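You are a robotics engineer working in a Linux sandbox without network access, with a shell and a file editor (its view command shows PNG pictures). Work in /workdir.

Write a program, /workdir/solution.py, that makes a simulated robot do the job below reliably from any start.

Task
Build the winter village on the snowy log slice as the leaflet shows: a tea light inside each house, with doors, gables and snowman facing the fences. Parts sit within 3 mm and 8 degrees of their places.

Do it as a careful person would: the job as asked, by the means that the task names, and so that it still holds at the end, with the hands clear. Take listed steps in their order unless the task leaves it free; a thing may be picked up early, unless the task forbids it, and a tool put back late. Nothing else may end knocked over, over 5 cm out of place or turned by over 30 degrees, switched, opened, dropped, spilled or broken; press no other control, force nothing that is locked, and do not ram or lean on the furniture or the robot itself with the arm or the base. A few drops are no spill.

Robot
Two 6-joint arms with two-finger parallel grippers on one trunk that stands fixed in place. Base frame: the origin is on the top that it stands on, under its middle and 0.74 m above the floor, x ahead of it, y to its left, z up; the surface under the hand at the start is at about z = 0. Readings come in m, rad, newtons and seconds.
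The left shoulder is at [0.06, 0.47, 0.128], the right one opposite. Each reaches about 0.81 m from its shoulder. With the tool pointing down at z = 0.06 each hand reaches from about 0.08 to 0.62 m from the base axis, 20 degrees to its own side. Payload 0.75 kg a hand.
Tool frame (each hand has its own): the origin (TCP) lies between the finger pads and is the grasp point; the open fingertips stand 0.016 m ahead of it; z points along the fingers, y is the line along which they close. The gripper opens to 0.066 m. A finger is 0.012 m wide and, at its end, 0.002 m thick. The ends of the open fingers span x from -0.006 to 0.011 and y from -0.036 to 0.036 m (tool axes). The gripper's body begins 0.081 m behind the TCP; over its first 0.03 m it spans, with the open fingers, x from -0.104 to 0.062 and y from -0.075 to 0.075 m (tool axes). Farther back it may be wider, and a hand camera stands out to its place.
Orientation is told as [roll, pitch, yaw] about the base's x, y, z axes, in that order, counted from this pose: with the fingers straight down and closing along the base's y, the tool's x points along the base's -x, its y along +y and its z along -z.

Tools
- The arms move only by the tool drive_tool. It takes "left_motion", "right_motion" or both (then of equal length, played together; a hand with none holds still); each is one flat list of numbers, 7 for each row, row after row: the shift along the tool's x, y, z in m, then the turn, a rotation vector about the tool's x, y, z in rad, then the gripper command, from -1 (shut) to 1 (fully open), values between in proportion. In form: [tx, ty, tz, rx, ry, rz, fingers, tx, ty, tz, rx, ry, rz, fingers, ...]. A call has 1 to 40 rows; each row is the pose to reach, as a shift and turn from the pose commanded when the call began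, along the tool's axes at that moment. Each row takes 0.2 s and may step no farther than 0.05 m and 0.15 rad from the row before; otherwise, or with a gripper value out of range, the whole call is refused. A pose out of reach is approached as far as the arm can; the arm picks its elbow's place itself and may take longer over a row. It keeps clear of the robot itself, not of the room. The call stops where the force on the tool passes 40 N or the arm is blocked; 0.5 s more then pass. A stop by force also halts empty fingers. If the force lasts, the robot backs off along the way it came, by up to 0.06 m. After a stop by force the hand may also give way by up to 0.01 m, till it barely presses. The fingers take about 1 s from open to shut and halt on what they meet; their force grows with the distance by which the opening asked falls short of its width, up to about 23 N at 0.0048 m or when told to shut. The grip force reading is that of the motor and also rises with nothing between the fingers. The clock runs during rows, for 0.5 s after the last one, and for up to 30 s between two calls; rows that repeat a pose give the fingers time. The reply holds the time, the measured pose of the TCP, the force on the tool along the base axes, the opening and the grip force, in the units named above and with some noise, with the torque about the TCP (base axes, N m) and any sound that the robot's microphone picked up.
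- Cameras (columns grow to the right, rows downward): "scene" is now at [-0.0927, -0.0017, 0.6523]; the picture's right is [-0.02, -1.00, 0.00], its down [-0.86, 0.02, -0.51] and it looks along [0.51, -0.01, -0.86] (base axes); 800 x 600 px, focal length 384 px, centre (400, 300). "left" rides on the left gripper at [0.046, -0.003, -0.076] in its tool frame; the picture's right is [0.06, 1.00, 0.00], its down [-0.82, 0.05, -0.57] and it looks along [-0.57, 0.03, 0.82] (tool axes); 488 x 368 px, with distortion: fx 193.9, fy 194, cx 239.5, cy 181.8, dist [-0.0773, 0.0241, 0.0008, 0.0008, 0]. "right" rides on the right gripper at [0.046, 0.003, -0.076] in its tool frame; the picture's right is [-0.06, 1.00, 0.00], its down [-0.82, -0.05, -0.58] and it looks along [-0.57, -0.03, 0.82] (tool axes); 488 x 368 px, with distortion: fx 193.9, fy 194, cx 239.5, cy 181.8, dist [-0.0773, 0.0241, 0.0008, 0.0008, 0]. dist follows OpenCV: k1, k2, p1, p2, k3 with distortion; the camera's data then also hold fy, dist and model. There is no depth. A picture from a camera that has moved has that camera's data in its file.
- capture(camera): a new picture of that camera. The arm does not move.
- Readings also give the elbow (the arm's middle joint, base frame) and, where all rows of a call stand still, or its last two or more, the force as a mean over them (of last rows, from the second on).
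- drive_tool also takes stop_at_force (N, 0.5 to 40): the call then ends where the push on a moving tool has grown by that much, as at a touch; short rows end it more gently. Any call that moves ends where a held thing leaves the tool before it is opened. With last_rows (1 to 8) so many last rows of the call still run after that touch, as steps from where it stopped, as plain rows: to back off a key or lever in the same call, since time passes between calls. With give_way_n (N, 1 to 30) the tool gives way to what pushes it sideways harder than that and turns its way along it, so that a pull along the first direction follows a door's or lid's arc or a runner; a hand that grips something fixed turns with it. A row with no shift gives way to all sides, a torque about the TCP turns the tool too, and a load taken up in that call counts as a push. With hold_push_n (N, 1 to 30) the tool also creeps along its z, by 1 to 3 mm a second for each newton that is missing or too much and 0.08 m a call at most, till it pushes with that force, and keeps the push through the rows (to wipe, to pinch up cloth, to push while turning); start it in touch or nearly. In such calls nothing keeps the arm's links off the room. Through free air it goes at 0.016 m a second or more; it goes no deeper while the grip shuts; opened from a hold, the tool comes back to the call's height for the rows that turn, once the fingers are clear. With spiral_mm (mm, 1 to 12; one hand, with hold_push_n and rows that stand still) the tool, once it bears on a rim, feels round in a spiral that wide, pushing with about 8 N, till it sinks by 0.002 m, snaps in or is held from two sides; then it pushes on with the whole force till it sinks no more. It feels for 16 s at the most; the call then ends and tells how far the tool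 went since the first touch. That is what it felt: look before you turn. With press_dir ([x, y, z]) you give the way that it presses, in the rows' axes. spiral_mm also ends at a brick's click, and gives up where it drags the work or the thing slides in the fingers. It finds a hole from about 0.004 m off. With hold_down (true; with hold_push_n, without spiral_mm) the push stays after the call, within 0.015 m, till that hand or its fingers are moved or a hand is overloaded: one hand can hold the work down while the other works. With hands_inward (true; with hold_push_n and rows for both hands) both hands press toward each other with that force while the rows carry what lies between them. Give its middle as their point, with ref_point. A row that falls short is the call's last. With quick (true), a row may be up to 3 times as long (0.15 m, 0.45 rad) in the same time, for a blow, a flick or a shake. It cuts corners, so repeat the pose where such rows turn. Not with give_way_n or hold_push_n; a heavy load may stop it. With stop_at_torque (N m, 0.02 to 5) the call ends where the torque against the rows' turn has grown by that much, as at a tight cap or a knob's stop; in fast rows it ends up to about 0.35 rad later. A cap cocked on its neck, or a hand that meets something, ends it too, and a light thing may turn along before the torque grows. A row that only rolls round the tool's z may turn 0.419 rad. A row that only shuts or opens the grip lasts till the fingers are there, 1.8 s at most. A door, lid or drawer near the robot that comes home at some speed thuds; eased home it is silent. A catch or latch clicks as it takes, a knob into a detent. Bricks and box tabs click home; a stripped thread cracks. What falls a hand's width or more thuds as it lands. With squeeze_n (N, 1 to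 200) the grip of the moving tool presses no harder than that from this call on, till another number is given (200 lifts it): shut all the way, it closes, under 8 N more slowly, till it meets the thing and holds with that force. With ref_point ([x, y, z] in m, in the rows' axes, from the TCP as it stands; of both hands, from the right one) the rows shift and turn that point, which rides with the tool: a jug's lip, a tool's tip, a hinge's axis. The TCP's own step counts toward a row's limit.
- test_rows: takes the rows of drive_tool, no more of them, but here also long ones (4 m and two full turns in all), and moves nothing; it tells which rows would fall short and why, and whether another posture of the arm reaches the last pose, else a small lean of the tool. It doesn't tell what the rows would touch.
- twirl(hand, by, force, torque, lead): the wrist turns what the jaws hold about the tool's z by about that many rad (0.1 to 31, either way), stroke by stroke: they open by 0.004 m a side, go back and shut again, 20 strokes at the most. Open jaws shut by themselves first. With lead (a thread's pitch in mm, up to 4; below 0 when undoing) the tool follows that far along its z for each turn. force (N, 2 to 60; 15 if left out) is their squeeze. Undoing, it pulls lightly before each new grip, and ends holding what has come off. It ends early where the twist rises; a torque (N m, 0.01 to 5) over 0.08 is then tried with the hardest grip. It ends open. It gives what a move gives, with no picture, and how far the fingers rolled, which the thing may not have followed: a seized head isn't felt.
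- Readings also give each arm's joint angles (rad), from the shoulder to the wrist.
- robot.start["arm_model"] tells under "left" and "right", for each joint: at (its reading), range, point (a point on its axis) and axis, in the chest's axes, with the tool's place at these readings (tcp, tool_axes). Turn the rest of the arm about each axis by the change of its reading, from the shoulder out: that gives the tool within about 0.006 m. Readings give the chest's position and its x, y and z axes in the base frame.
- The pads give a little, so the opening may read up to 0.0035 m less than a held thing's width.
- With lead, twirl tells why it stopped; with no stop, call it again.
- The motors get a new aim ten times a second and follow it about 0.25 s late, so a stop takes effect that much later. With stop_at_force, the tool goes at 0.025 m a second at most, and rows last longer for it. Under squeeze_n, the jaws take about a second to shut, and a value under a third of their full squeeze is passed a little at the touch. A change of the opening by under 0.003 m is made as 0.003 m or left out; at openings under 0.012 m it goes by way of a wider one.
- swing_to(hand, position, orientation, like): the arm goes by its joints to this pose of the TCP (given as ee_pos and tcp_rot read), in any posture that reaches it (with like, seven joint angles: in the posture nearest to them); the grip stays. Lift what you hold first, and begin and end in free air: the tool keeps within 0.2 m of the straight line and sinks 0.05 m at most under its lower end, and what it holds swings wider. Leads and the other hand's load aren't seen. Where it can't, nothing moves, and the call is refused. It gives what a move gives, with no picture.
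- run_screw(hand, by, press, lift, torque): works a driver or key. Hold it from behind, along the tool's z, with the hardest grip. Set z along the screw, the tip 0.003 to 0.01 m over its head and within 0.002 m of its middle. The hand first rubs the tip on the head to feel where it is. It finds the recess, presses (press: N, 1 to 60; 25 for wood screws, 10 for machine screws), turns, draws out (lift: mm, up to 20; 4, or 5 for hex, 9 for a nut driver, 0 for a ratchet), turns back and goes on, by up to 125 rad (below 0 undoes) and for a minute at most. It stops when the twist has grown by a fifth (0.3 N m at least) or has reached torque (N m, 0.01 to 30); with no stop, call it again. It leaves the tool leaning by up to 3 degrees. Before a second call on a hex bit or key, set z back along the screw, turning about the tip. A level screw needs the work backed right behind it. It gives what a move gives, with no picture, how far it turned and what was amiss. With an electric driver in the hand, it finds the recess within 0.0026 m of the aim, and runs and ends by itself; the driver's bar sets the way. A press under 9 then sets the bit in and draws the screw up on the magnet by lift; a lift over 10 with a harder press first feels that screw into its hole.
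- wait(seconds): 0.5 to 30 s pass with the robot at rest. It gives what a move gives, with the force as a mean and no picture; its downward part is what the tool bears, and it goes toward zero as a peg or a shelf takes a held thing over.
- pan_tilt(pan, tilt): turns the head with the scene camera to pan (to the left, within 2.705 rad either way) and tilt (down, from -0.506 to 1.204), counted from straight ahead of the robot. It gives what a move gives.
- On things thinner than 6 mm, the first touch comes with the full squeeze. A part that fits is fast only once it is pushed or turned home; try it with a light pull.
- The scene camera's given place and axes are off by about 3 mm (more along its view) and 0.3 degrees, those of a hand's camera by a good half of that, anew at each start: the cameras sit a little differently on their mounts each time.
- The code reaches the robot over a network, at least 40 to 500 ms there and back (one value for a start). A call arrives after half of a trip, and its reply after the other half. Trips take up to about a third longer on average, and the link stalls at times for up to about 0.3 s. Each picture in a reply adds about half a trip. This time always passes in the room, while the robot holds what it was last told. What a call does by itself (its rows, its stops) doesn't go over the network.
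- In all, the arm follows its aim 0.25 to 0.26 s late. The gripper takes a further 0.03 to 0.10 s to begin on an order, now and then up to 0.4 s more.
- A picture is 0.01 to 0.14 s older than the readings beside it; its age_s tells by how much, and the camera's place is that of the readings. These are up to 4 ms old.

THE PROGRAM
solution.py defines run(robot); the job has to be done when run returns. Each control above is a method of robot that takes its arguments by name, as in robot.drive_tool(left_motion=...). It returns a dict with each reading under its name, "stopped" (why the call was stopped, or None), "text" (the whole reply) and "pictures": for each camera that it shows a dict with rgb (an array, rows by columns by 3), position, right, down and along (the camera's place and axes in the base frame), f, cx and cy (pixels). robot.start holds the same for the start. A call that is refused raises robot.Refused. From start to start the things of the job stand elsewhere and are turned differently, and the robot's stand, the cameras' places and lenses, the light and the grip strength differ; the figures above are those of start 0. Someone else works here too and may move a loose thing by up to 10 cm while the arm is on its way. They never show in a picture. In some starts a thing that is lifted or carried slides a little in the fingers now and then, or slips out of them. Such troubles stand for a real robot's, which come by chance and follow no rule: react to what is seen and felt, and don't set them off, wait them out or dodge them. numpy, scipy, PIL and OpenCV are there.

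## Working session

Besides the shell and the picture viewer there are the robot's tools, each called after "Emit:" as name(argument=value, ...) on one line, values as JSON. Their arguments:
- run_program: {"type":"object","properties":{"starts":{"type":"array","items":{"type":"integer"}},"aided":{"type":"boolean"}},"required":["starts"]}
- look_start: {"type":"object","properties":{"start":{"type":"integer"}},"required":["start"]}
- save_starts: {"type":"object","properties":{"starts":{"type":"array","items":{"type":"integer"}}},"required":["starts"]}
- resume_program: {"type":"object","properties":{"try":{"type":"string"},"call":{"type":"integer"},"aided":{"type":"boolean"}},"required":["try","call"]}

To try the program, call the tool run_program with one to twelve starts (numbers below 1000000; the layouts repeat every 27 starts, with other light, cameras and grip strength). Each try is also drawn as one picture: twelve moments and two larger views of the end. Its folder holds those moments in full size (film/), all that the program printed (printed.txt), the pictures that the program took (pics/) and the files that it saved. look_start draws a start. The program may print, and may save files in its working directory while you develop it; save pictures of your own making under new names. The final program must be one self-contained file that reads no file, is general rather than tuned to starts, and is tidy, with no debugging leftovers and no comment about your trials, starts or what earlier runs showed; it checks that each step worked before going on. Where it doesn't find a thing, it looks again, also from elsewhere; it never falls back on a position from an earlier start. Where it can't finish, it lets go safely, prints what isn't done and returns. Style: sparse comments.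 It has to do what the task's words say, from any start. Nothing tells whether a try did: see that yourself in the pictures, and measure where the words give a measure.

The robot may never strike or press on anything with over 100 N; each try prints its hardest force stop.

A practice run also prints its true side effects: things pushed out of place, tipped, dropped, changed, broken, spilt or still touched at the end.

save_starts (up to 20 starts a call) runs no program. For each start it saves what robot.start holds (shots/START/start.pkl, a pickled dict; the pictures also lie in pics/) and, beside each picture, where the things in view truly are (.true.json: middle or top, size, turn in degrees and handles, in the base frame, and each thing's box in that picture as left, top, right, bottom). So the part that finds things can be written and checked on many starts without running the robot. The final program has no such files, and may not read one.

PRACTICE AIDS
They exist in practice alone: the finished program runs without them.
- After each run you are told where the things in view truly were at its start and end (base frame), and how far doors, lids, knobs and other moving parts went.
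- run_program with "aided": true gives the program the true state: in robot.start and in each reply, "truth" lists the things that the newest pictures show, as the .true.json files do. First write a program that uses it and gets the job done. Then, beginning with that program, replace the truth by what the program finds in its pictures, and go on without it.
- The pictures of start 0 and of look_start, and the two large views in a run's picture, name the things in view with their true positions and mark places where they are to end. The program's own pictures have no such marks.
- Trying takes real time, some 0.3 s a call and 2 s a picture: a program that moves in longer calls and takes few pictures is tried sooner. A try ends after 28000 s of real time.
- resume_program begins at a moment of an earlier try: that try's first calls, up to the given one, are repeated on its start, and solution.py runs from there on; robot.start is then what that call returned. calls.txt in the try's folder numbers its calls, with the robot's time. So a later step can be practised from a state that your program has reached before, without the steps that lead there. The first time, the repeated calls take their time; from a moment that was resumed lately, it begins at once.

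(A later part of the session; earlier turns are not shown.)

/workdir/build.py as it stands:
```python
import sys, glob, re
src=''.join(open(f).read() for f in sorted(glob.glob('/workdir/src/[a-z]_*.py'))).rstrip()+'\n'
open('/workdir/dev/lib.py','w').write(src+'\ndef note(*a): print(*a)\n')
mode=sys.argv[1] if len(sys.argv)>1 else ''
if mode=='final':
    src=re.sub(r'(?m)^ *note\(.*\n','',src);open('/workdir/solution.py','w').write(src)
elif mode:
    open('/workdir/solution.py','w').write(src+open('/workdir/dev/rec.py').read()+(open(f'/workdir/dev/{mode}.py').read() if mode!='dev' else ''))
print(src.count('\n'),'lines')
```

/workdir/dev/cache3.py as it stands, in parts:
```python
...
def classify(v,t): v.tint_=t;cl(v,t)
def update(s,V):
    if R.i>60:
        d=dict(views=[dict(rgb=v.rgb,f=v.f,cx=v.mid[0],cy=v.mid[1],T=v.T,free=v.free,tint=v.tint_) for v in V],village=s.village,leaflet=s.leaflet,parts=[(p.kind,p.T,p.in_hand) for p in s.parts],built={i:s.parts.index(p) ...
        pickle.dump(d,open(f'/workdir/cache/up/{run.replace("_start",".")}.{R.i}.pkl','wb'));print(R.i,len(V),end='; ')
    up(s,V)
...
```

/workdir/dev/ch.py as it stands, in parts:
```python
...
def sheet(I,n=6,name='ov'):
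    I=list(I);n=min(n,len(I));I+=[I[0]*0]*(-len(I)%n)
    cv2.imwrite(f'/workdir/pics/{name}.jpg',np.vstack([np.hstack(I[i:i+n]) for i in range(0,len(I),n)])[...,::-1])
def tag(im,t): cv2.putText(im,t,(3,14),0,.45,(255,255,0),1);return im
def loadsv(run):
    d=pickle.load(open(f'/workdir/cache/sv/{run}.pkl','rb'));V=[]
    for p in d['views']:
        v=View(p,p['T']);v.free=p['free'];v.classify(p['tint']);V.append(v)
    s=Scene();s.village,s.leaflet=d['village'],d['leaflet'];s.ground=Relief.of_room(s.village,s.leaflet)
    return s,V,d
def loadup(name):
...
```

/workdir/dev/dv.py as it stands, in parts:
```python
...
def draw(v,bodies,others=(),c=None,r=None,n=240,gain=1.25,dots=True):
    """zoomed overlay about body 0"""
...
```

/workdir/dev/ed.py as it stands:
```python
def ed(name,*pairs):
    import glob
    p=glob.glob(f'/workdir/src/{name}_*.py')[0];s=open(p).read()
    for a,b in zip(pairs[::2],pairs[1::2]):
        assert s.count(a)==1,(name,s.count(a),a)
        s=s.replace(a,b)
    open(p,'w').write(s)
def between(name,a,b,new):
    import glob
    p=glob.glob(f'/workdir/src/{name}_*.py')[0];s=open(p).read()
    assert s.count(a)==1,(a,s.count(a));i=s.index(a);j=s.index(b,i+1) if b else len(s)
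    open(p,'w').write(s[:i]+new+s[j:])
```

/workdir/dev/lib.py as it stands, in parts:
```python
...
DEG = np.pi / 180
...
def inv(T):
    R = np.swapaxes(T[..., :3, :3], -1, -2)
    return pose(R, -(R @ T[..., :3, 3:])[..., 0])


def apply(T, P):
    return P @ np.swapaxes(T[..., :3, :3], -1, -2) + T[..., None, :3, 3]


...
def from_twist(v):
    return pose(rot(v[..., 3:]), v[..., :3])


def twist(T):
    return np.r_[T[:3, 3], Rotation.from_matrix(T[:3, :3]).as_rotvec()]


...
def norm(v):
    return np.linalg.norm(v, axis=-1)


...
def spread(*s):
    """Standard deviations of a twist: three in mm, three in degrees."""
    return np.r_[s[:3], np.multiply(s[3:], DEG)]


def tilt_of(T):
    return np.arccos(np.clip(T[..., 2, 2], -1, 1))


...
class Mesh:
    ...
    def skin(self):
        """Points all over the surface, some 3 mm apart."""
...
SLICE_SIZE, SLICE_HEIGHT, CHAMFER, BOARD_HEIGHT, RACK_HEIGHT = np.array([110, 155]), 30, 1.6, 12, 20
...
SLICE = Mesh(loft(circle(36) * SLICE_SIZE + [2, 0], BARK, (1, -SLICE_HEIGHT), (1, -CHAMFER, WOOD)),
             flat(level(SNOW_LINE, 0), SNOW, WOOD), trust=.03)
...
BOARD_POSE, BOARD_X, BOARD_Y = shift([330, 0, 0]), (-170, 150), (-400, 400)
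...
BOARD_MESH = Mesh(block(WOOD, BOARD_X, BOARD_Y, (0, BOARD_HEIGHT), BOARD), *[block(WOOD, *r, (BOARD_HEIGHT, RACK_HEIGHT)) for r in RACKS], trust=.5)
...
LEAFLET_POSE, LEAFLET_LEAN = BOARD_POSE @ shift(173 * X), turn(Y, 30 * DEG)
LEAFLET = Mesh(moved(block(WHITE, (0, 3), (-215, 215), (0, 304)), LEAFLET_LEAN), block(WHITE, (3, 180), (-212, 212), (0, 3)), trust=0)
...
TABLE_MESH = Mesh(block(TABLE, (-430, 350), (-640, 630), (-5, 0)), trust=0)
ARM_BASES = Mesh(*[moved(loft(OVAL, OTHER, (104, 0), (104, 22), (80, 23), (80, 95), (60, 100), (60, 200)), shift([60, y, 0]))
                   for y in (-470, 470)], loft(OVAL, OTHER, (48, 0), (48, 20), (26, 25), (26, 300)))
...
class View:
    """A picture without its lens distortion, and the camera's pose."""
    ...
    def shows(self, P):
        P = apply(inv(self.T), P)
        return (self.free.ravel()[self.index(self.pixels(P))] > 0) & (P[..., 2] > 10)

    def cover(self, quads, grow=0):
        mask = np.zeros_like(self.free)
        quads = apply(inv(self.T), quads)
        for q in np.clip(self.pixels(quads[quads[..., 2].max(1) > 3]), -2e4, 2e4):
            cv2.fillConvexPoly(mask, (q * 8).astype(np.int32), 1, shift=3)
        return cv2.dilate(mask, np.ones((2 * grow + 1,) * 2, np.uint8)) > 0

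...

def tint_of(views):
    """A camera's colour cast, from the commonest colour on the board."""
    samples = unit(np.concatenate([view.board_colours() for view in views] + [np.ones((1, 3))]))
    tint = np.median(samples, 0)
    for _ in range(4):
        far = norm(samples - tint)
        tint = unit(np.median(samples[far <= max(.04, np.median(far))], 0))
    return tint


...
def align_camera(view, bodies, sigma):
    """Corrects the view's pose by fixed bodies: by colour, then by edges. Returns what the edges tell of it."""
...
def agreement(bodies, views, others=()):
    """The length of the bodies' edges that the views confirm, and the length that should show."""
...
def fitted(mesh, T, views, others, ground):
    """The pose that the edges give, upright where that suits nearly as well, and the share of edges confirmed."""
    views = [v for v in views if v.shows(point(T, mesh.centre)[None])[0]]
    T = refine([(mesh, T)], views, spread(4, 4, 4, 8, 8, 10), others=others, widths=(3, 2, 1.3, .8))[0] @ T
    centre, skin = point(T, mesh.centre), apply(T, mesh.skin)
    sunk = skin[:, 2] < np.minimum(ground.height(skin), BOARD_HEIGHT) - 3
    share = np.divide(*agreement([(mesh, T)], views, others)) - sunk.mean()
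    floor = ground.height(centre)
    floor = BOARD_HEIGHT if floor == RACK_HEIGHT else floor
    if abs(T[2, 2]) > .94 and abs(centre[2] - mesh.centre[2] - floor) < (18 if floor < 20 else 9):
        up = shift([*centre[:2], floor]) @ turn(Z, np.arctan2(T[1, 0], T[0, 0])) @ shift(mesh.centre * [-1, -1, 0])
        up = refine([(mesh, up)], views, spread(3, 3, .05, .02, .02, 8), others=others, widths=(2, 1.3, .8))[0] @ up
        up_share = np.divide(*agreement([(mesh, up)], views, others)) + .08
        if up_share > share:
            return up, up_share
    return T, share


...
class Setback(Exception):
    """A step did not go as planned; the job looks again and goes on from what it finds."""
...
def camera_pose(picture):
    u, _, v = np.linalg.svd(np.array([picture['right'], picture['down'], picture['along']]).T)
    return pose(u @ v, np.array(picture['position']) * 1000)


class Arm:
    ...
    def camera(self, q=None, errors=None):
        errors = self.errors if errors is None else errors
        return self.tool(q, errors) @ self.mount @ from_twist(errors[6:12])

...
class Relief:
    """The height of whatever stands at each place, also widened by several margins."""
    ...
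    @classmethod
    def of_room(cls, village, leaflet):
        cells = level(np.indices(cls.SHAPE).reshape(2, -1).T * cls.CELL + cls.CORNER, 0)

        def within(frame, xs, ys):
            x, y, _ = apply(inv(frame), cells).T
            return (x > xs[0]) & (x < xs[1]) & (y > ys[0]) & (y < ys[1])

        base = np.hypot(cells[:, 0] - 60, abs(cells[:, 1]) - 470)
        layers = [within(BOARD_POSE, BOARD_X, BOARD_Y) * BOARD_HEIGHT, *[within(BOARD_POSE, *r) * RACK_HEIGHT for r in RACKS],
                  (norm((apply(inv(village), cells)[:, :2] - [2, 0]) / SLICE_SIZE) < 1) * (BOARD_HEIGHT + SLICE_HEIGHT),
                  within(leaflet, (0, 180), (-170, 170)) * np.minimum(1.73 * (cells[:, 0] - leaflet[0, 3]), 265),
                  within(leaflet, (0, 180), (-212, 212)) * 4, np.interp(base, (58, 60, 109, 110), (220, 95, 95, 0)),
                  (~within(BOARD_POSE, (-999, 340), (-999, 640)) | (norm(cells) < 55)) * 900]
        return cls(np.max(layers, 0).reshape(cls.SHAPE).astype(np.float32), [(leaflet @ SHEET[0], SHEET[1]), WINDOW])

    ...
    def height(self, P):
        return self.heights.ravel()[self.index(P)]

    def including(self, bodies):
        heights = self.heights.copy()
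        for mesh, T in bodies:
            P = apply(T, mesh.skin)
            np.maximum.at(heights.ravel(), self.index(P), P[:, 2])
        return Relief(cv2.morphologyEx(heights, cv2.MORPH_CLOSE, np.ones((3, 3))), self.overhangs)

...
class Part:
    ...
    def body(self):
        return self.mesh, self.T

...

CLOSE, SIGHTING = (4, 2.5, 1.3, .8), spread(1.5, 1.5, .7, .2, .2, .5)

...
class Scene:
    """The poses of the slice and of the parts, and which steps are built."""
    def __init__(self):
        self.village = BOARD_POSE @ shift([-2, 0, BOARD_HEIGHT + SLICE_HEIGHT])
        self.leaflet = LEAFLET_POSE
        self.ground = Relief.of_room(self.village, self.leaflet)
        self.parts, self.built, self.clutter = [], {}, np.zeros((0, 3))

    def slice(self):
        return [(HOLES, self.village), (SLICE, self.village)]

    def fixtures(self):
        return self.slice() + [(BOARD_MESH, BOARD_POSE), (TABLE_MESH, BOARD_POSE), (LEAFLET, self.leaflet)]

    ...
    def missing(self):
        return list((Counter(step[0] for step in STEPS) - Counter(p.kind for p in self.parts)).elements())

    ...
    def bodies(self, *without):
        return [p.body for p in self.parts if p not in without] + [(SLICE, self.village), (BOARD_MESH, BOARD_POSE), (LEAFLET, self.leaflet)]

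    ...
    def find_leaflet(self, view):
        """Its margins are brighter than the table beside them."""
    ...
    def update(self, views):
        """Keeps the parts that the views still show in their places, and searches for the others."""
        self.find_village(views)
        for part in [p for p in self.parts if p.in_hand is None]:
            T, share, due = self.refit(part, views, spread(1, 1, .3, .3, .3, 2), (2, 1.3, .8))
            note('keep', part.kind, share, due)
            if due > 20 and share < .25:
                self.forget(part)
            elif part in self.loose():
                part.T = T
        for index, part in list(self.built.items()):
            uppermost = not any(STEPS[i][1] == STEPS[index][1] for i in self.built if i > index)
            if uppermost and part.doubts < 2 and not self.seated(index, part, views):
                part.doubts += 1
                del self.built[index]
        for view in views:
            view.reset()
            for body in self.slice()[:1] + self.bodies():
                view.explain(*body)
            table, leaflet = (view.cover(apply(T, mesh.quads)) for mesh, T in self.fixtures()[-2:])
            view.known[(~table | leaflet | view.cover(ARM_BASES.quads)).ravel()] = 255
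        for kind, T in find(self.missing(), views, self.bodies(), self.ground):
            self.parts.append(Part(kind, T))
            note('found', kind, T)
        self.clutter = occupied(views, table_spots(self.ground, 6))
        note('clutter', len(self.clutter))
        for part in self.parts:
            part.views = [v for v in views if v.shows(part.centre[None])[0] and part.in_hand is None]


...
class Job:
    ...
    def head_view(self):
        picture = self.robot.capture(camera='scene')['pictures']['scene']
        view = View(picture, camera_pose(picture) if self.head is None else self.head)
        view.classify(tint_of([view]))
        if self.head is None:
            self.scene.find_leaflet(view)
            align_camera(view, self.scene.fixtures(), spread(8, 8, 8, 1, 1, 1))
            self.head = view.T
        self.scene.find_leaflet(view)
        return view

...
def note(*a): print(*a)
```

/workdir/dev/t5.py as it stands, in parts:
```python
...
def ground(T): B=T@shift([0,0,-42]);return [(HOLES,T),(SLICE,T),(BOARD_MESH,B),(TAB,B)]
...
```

```bash
cd /workdir && cat > /tmp/e.py <<'EOF'
from ed import *
ed('e',"def of_room(cls, village, leaflet):","def of_room(cls, board, village, leaflet):",
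"[within(BOARD_POSE, BOARD_X, BOARD_Y) * BOARD_HEIGHT, *[within(BOARD_POSE, *r)","[within(board, BOARD_X, BOARD_Y) * BOARD_HEIGHT, *[within(board, *r)")
ed('g','''        self.leaflet = LEAFLET_POSE
        self.ground = Relief.of_room(self.village, self.leaflet)
''','''        self.board, self.leaflet = BOARD_POSE, LEAFLET_POSE
        self.ground = Relief.of_room(self.board, self.village, self.leaflet)
''',"[(BOARD_MESH, BOARD_POSE), (TABLE_MESH","[(BOARD_MESH, self.board), (TABLE_MESH","(BOARD_MESH, BOARD_POSE), (LEAFLET","(BOARD_MESH, self.board), (LEAFLET",
'''        self.ground = Relief.of_room(self.village, self.leaflet)

''','''        self.ground = Relief.of_room(self.board, self.village, self.leaflet)

    def find_board(self, view):
        """Finds the board with the slice on it. The first few mm that it seems off are put down to the camera."""
        given, kit, tried = view.T, self.fixtures()[:3], []
        for doubt in (1, 3, 3, 6, 6, 6, 9, 9):
            view.T = given
            self.find_leaflet(view)
            for scale in (doubt, 1):
                align_camera(view, self.fixtures(), scale * spread(8, 8, 8, 1, 1, 1))
            tried.append((np.divide(*agreement(kit, [view])), view.T))
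            if tried[-1][0] > .45:
                break
        view.T = max(tried, key=lambda t: t[0])[1]
        off = twist(inv(self.board) @ given @ inv(view.T) @ self.board) * [1, 1, 0, 0, 0, 1]
        note('board', off, [t[0] for t in tried])
        M = self.board @ from_twist(off - np.clip(off, -CAMERA_ERROR, CAMERA_ERROR)) @ inv(self.board)
        self.board, self.village, view.T = M @ self.board, M @ self.village, M @ view.T

''',"CLOSE, SIGHTING = (4, 2.5, 1.3, .8), spread(1.5, 1.5, .7, .2, .2, .5)","CLOSE, SIGHTING, CAMERA_ERROR = (4, 2.5, 1.3, .8), spread(1.5, 1.5, .7, .2, .2, .5), spread(9, 9, 9, 1, 1, 1)")
ed('g',"scale * spread(8, 8, 8, 1, 1, 1))","scale * CAMERA_ERROR)")
ed('h','''            self.scene.find_leaflet(view)
            align_camera(view, self.scene.fixtures(), spread(8, 8, 8, 1, 1, 1))
''','''            self.scene.find_board(view)
''')
EOF
dev/py /tmp/e.py; python build.py x3; sed -i 's/Relief.of_room(s.village/Relief.of_room(s.board,s.village/' dev/ch.py; cat > /tmp/q.py <<'EOF'
from ch import *
import sys
L=[];lib.note=lambda *a:L.append(a)
rng=np.random.default_rng(1)
for f in sorted(glob.glob('/workdir/runs/02[23]*'))[int(sys.argv[1])::2]:
    fh=open(f+'/rec.pkl','rb')
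    while True:
        n,k,r,_=pickle.load(fh)
        if n=='capture': break
    p=r['pictures']['scene'];out=[]
    for a in (0,20,50):
        d=rng.normal(0,1,6)*spread(a,a,0,0,0,a/8);D=BOARD_POSE@from_twist(d)@inv(BOARD_POSE)
        v=View(p,D@camera_pose(p));v.classify(tint_of([v]));s=Scene();s.find_board(v);o=L[-1]
        out.append(f"{((o[1]-d)/spread(1,1,1,1,1,1))[[0,1,5]].round(1)} {len(o[2])} {max(o[2]):.2f}")
    print(f[-8:],*out)
EOF
cp /tmp/q.py dev/q.py; dev/two q.py
```

```text
1933 lines
start100 [ 5.2 -1.1 -0.3] 1 0.81 [ 5.3 -1.  -0.3] 1 0.81 [ 5.2 -1.2 -0.3] 1 0.80
_start94 [-1.7  1.1  0.1] 1 0.77 [-1.7  1.1  0. ] 1 0.78 [-604.3 -742.5  -22. ] 8 0.26
_start96 [ 4.2 -1.5 -0.1] 1 0.75 [ 4.1 -1.6 -0.1] 1 0.75 [ 4.2 -1.8 -0. ] 1 0.75
_start98 [ 1.1  2.8 -0.1] 1 0.79 [ 1.1  2.7 -0.1] 1 0.79 [ 1.1  2.7 -0.1] 1 0.79
start101 [-1.   3.   0.1] 1 0.79 [-0.8  3.1  0.1] 1 0.79 [-1.   3.   0.1] 1 0.78
start103 [-1.   3.6 -0.3] 1 0.76 [-1.1  3.5 -0.3] 1 0.76 [-0.6  3.6 -0.2] 1 0.76
start105 [ 9.8 -0.1  0.3] 1 0.73 [9.8 0.1 0.3] 1 0.74 [10.  -1.2  0.2] 1 0.73
start107 [-3.  -5.9  0. ] 1 0.76 [-3.1 -5.7  0.1] 1 0.75 [-3.  -5.8  0. ] 1 0.76
_start93 [-0.9 -2.4 -0.1] 1 0.75 [-1.  -2.4 -0.1] 1 0.75 [-1.1 -2.4 -0.1] 1 0.75
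_start95 [ 1.1  3.2 -0.3] 1 0.79 [ 1.   3.2 -0.3] 1 0.79 [-439.8  543.6    8.1] 8 0.10
_start97 [ 0.6  6.3 -0.1] 1 0.76 [ 0.7  6.3 -0.1] 1 0.76 [ 0.9  6.3 -0.1] 1 0.76
_start99 [-0.1  5.   0.2] 1 0.79 [0.1 5.  0.2] 1 0.79 [0.  5.  0.2] 1 0.79
start102 [-0.6 -1.5 -0. ] 1 0.78 [-0.5 -1.5 -0. ] 1 0.79 [-0.3 -1.5 -0. ] 1 0.79
start104 [ 1.1  5.3 -0. ] 1 0.74 [ 1.   5.4 -0. ] 1 0.74 [1.5 5.1 0.1] 1 0.75
start106 [ 4.   1.9 -0.2] 1 0.79 [ 4.   2.  -0.2] 1 0.79 [ 4.2  1.4 -0.2] 1 0.79
start122 [ 4.  -1.2 -0.1] 1 0.78 [ 4.  -1.4 -0.1] 1 0.78 [ 4.1 -1.2 -0.1] 1 0.78
```

```bash
cd /workdir && cat > /tmp/e.py <<'EOF'
from ed import *
between('g','        given, kit, tried = view.T','        M = self.board @ from_twist','''        given = view.T
        for doubt in range(1, 10):
            view.T = given
            self.find_leaflet(view)
            for scale in (doubt, 1):
                align_camera(view, self.fixtures(), scale * CAMERA_ERROR)
            if np.divide(*agreement(self.fixtures(), [view])) > .45:
                break
        else:
            raise Setback('the board with the log slice is not to be seen')
        off = twist(inv(self.board) @ given @ inv(view.T) @ self.board) * [1, 1, 0, 0, 0, 1]
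        note('board', off, doubt)
''')
EOF
dev/py /tmp/e.py; python build.py x3; cat > dev/u1.py <<'EOF'
from ch import *
import sys
s,V=loadup(sys.argv[1]);n=lib.note
lib.note=lambda *a:print(a[0],a[1],a[2][:3,3].round(),round(tilt_of(a[2])/DEG)) if a[0]=='found' else None
t=time.time();s.update(V);print(time.time()-t,s.missing())
if len(sys.argv)>2:
  c=np.array(eval(sys.argv[2]),float);r=float(sys.argv[3]);I=[]
  for i,v in enumerate(V):
    if v.shows(c[None])[0]: I.append(tag(draw(v,[p.body for p in s.parts]+s.slice(),c=c,r=r,n=300,gain=1.),str(i)))
  sheet(I[:15],5)
EOF
dev/py u1.py 023.103.505 290,20,60 90
```

```text
1933 lines
found red house [320.  71.  66.] 90
11.097382068634033 ['red roof']
```

View /workdir/pics/ov.jpg

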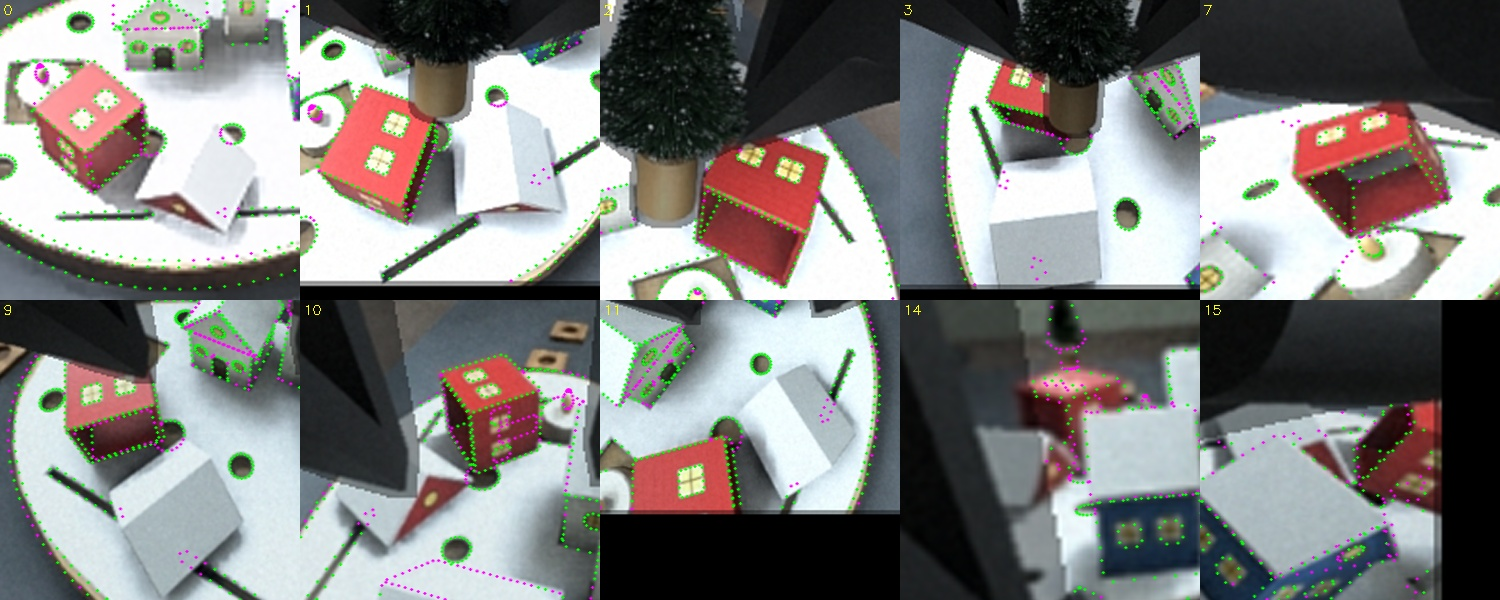

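```bash
cd /workdir && cat > /tmp/e.py <<'EOF'
from ed import *
ed('c','''

def tint_of(views):''','''
    def question(self, area):
        """White on white shows only by its edges: what stray edges enclose in this area is not accounted for."""
        area = cv2.erode(self.free * area, np.ones((5, 5)))
        stray = cv2.Canny(cv2.GaussianBlur(self.rgb, (0, 0), 1), 20, 50, L2gradient=True) * area
        for operation, size in ((cv2.MORPH_CLOSE, 31), (cv2.MORPH_OPEN, 5)):
            stray = cv2.morphologyEx(stray, operation, cv2.getStructuringElement(cv2.MORPH_ELLIPSE, (size, size)))
        self.known[(stray * area).ravel() > 0] //= 3


def tint_of(views):''')
ed('g','''            view.known[(~table | leaflet | view.cover(ARM_BASES.quads)).ravel()] = 255
''','''            view.known[(~table | leaflet | view.cover(ARM_BASES.quads)).ravel()] = 255
            upon = np.concatenate([apply(T, mesh.quads) for mesh, T in self.slice()[:1] + [p.body for p in self.parts]])
            view.question(view.cover(apply(self.village, SLICE.quads[SLICE.material == SNOW])) & ~view.cover(upon, 1))
''')
ed('c','''    sunk = skin[:, 2] < np.minimum(ground.height(skin), BOARD_HEIGHT) - 3
    share = np.divide(*agreement([(mesh, T)], views, others)) - sunk.mean()
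''','''    heights = ground.including([body for body in others if norm(body[1][:3, 3] - centre) < 130 and body[0].radius < 100]).height(skin)
    sunk = np.mean(skin[:, 2] < heights - np.where(heights > BOARD_HEIGHT, 12, 3))
    share = np.divide(*agreement([(mesh, T)], views, others)) - sunk
''',"views, others)) + .08\n        if up_share","views, others)) + .08 - sunk\n        if up_share")
EOF
dev/py /tmp/e.py; python build.py x3; for n in 505 565 635 734 785 818; do dev/py u1.py 023.103.$n; done; cat > dev/u2.py <<'EOF'
from ch import *
import sys
lib.note=lambda *a:None;lib.find=lambda *a:[]
s,V=loadup(sys.argv[1]);s.update(V);I=[]
for i in (1,2,3,9,10,11):
    v=V[i];im=v.rgb.copy();k=v.known.reshape(im.shape[:2])<128;im[k&(v.free>0)]=im[k&(v.free>0)]//2+[0,120,0];I.append(im[::-1,::-1])
sheet(I,3)
EOF
dev/py u2.py 023.103.565
```

```text
1944 lines
found red house [288.  39.  66.] 90
found red roof [273.  -7.  42.] 0
10.712754011154175 []
found red roof [272.  -7.  42.] 0
found green fir [346.  78.  66.] 103
3.6775176525115967 []
found red roof [272.  -7.  42.] 0
2.9654061794281006 []
found green fir [339.  58.  64.] 102
found red roof [272.  -7.  42.] 0
6.8550028800964355 []
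found red roof [272.  -8.  42.] 0
3.206939458847046 []
3.503551483154297 ['red roof']
```

View /workdir/pics/ov.jpg

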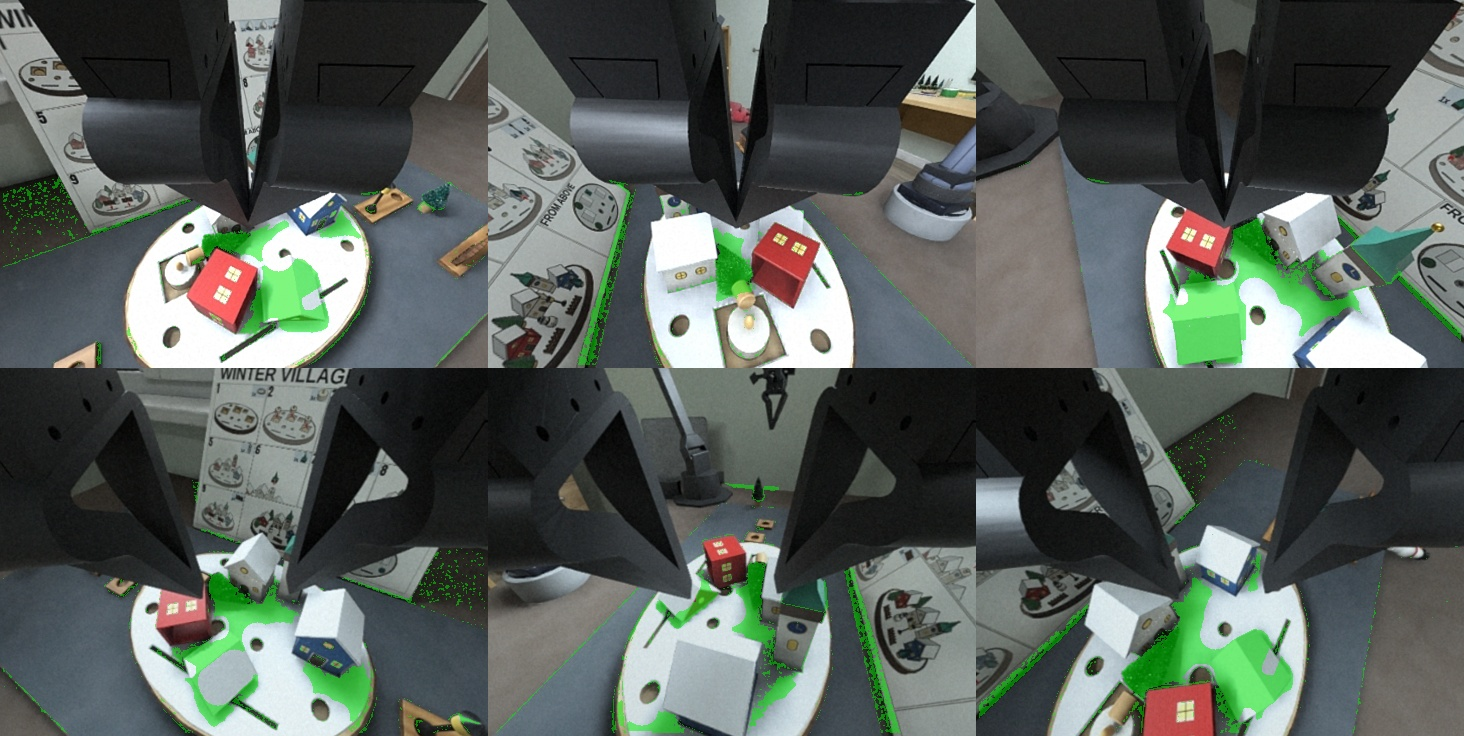

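```bash
cd /workdir && cat > /tmp/e.py <<'EOF'
from ed import *
ed('c',"cv2.Canny(cv2.GaussianBlur(self.rgb, (0, 0), 1), 20, 50, L2gradient=True)","cv2.Canny(np.uint8(np.clip(128 + 1000 * self.detail, 0, 255)), 45, 110, L2gradient=True)","MORPH_CLOSE, 31","MORPH_CLOSE, 41")
EOF
dev/py /tmp/e.py; python build.py x3; for n in 505 565 635 734 785 818; do dev/py u1.py 023.103.$n; done; dev/py u2.py 023.103.565
```

```text
1944 lines
found red house [320.  71.  66.] 90
found red roof [270.  -7.  42.] 0
10.3489670753479 []
found red roof [272.  -7.  42.] 0
found green fir [346.  78.  65.] 103
3.3063724040985107 []
found red roof [272.  -7.  42.] 0
2.7112979888916016 []
found green fir [338.  58.  64.] 102
found red roof [272.  -7.  42.] 0
4.3375914096832275 []
found red roof [272.  -7.  42.] 0
2.4892237186431885 []
found red roof [272.  -7.  42.] 0
2.7898800373077393 []
```

View /workdir/pics/ov.jpg

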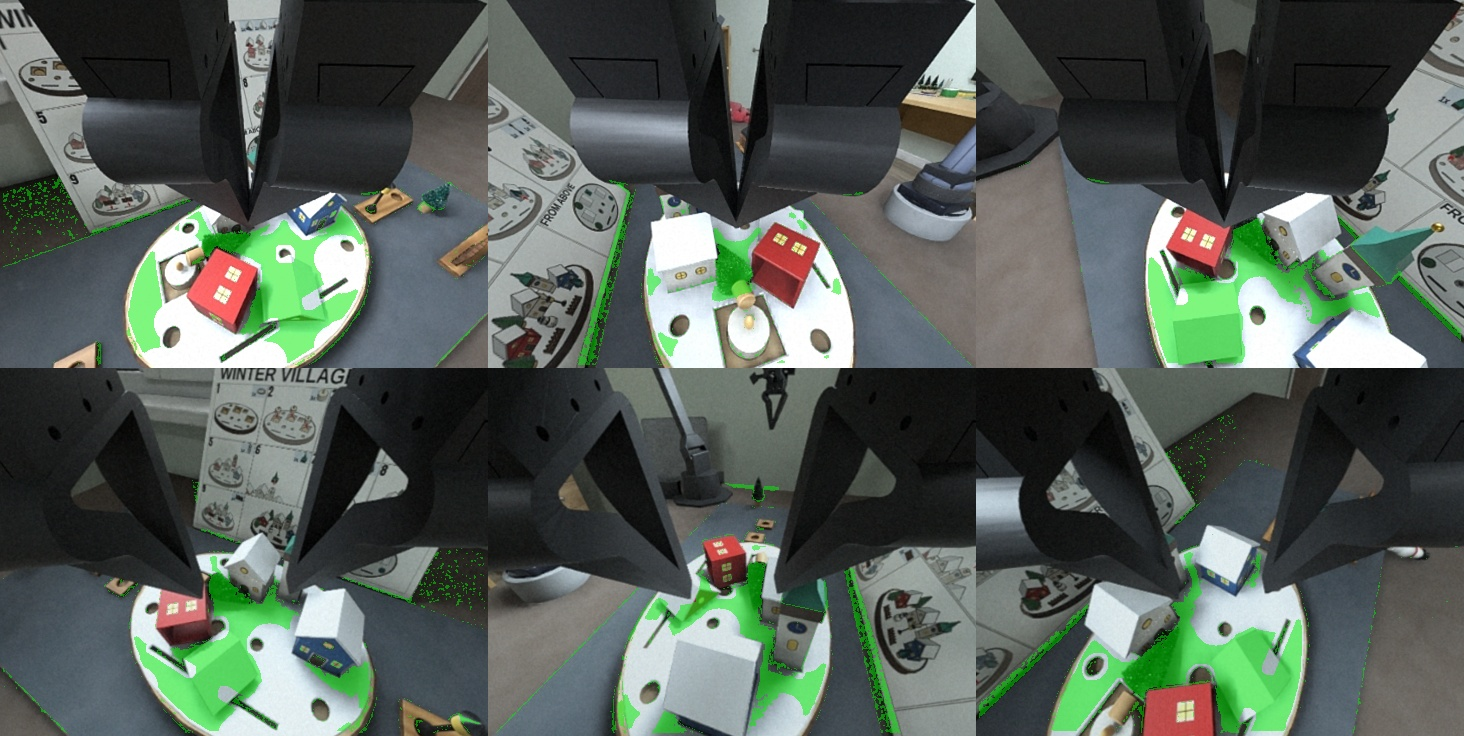

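```bash
cd /workdir && cat > /tmp/e.py <<'EOF'
from ed import *
ed('c',"""        stray = cv2.Canny(np.uint8(np.clip(128 + 1000 * self.detail, 0, 255)), 45, 110, L2gradient=True) * area
""","""        sharp = cv2.morphologyEx(self.detail, cv2.MORPH_GRADIENT, np.ones((3, 3))) > .015
        stray = cv2.Canny(cv2.GaussianBlur(self.rgb, (0, 0), 1), 20, 40, L2gradient=True) * sharp * area
""")
EOF
dev/py /tmp/e.py; python build.py x3; for n in 505 565 635 734 785 818; do dev/py u1.py 023.103.$n; done; for n in 605 718 754; do dev/py u1.py 023.105.$n; done; dev/py u2.py 023.103.565
```

```text
1945 lines
found red house [320.  71.  66.] 90
found red roof [273.  -7.  42.] 0
9.976693391799927 []
found green fir [347.  78.  66.] 104
found red roof [271. -10.  42.] 0
5.010921478271484 []
found red roof [272.  -7.  42.] 0
2.705489158630371 []
found green fir [338.  58.  65.] 102
found red roof [272.  -7.  42.] 0
4.601670980453491 []
found red roof [272.  -7.  42.] 0
2.8016085624694824 []
found red roof [272.  -7.  42.] 0
3.2595572471618652 []
4.453729629516602 ['snowman']
3.938600778579712 []
found fence [ 252. -273.   15.] 74
4.031898736953735 []
```

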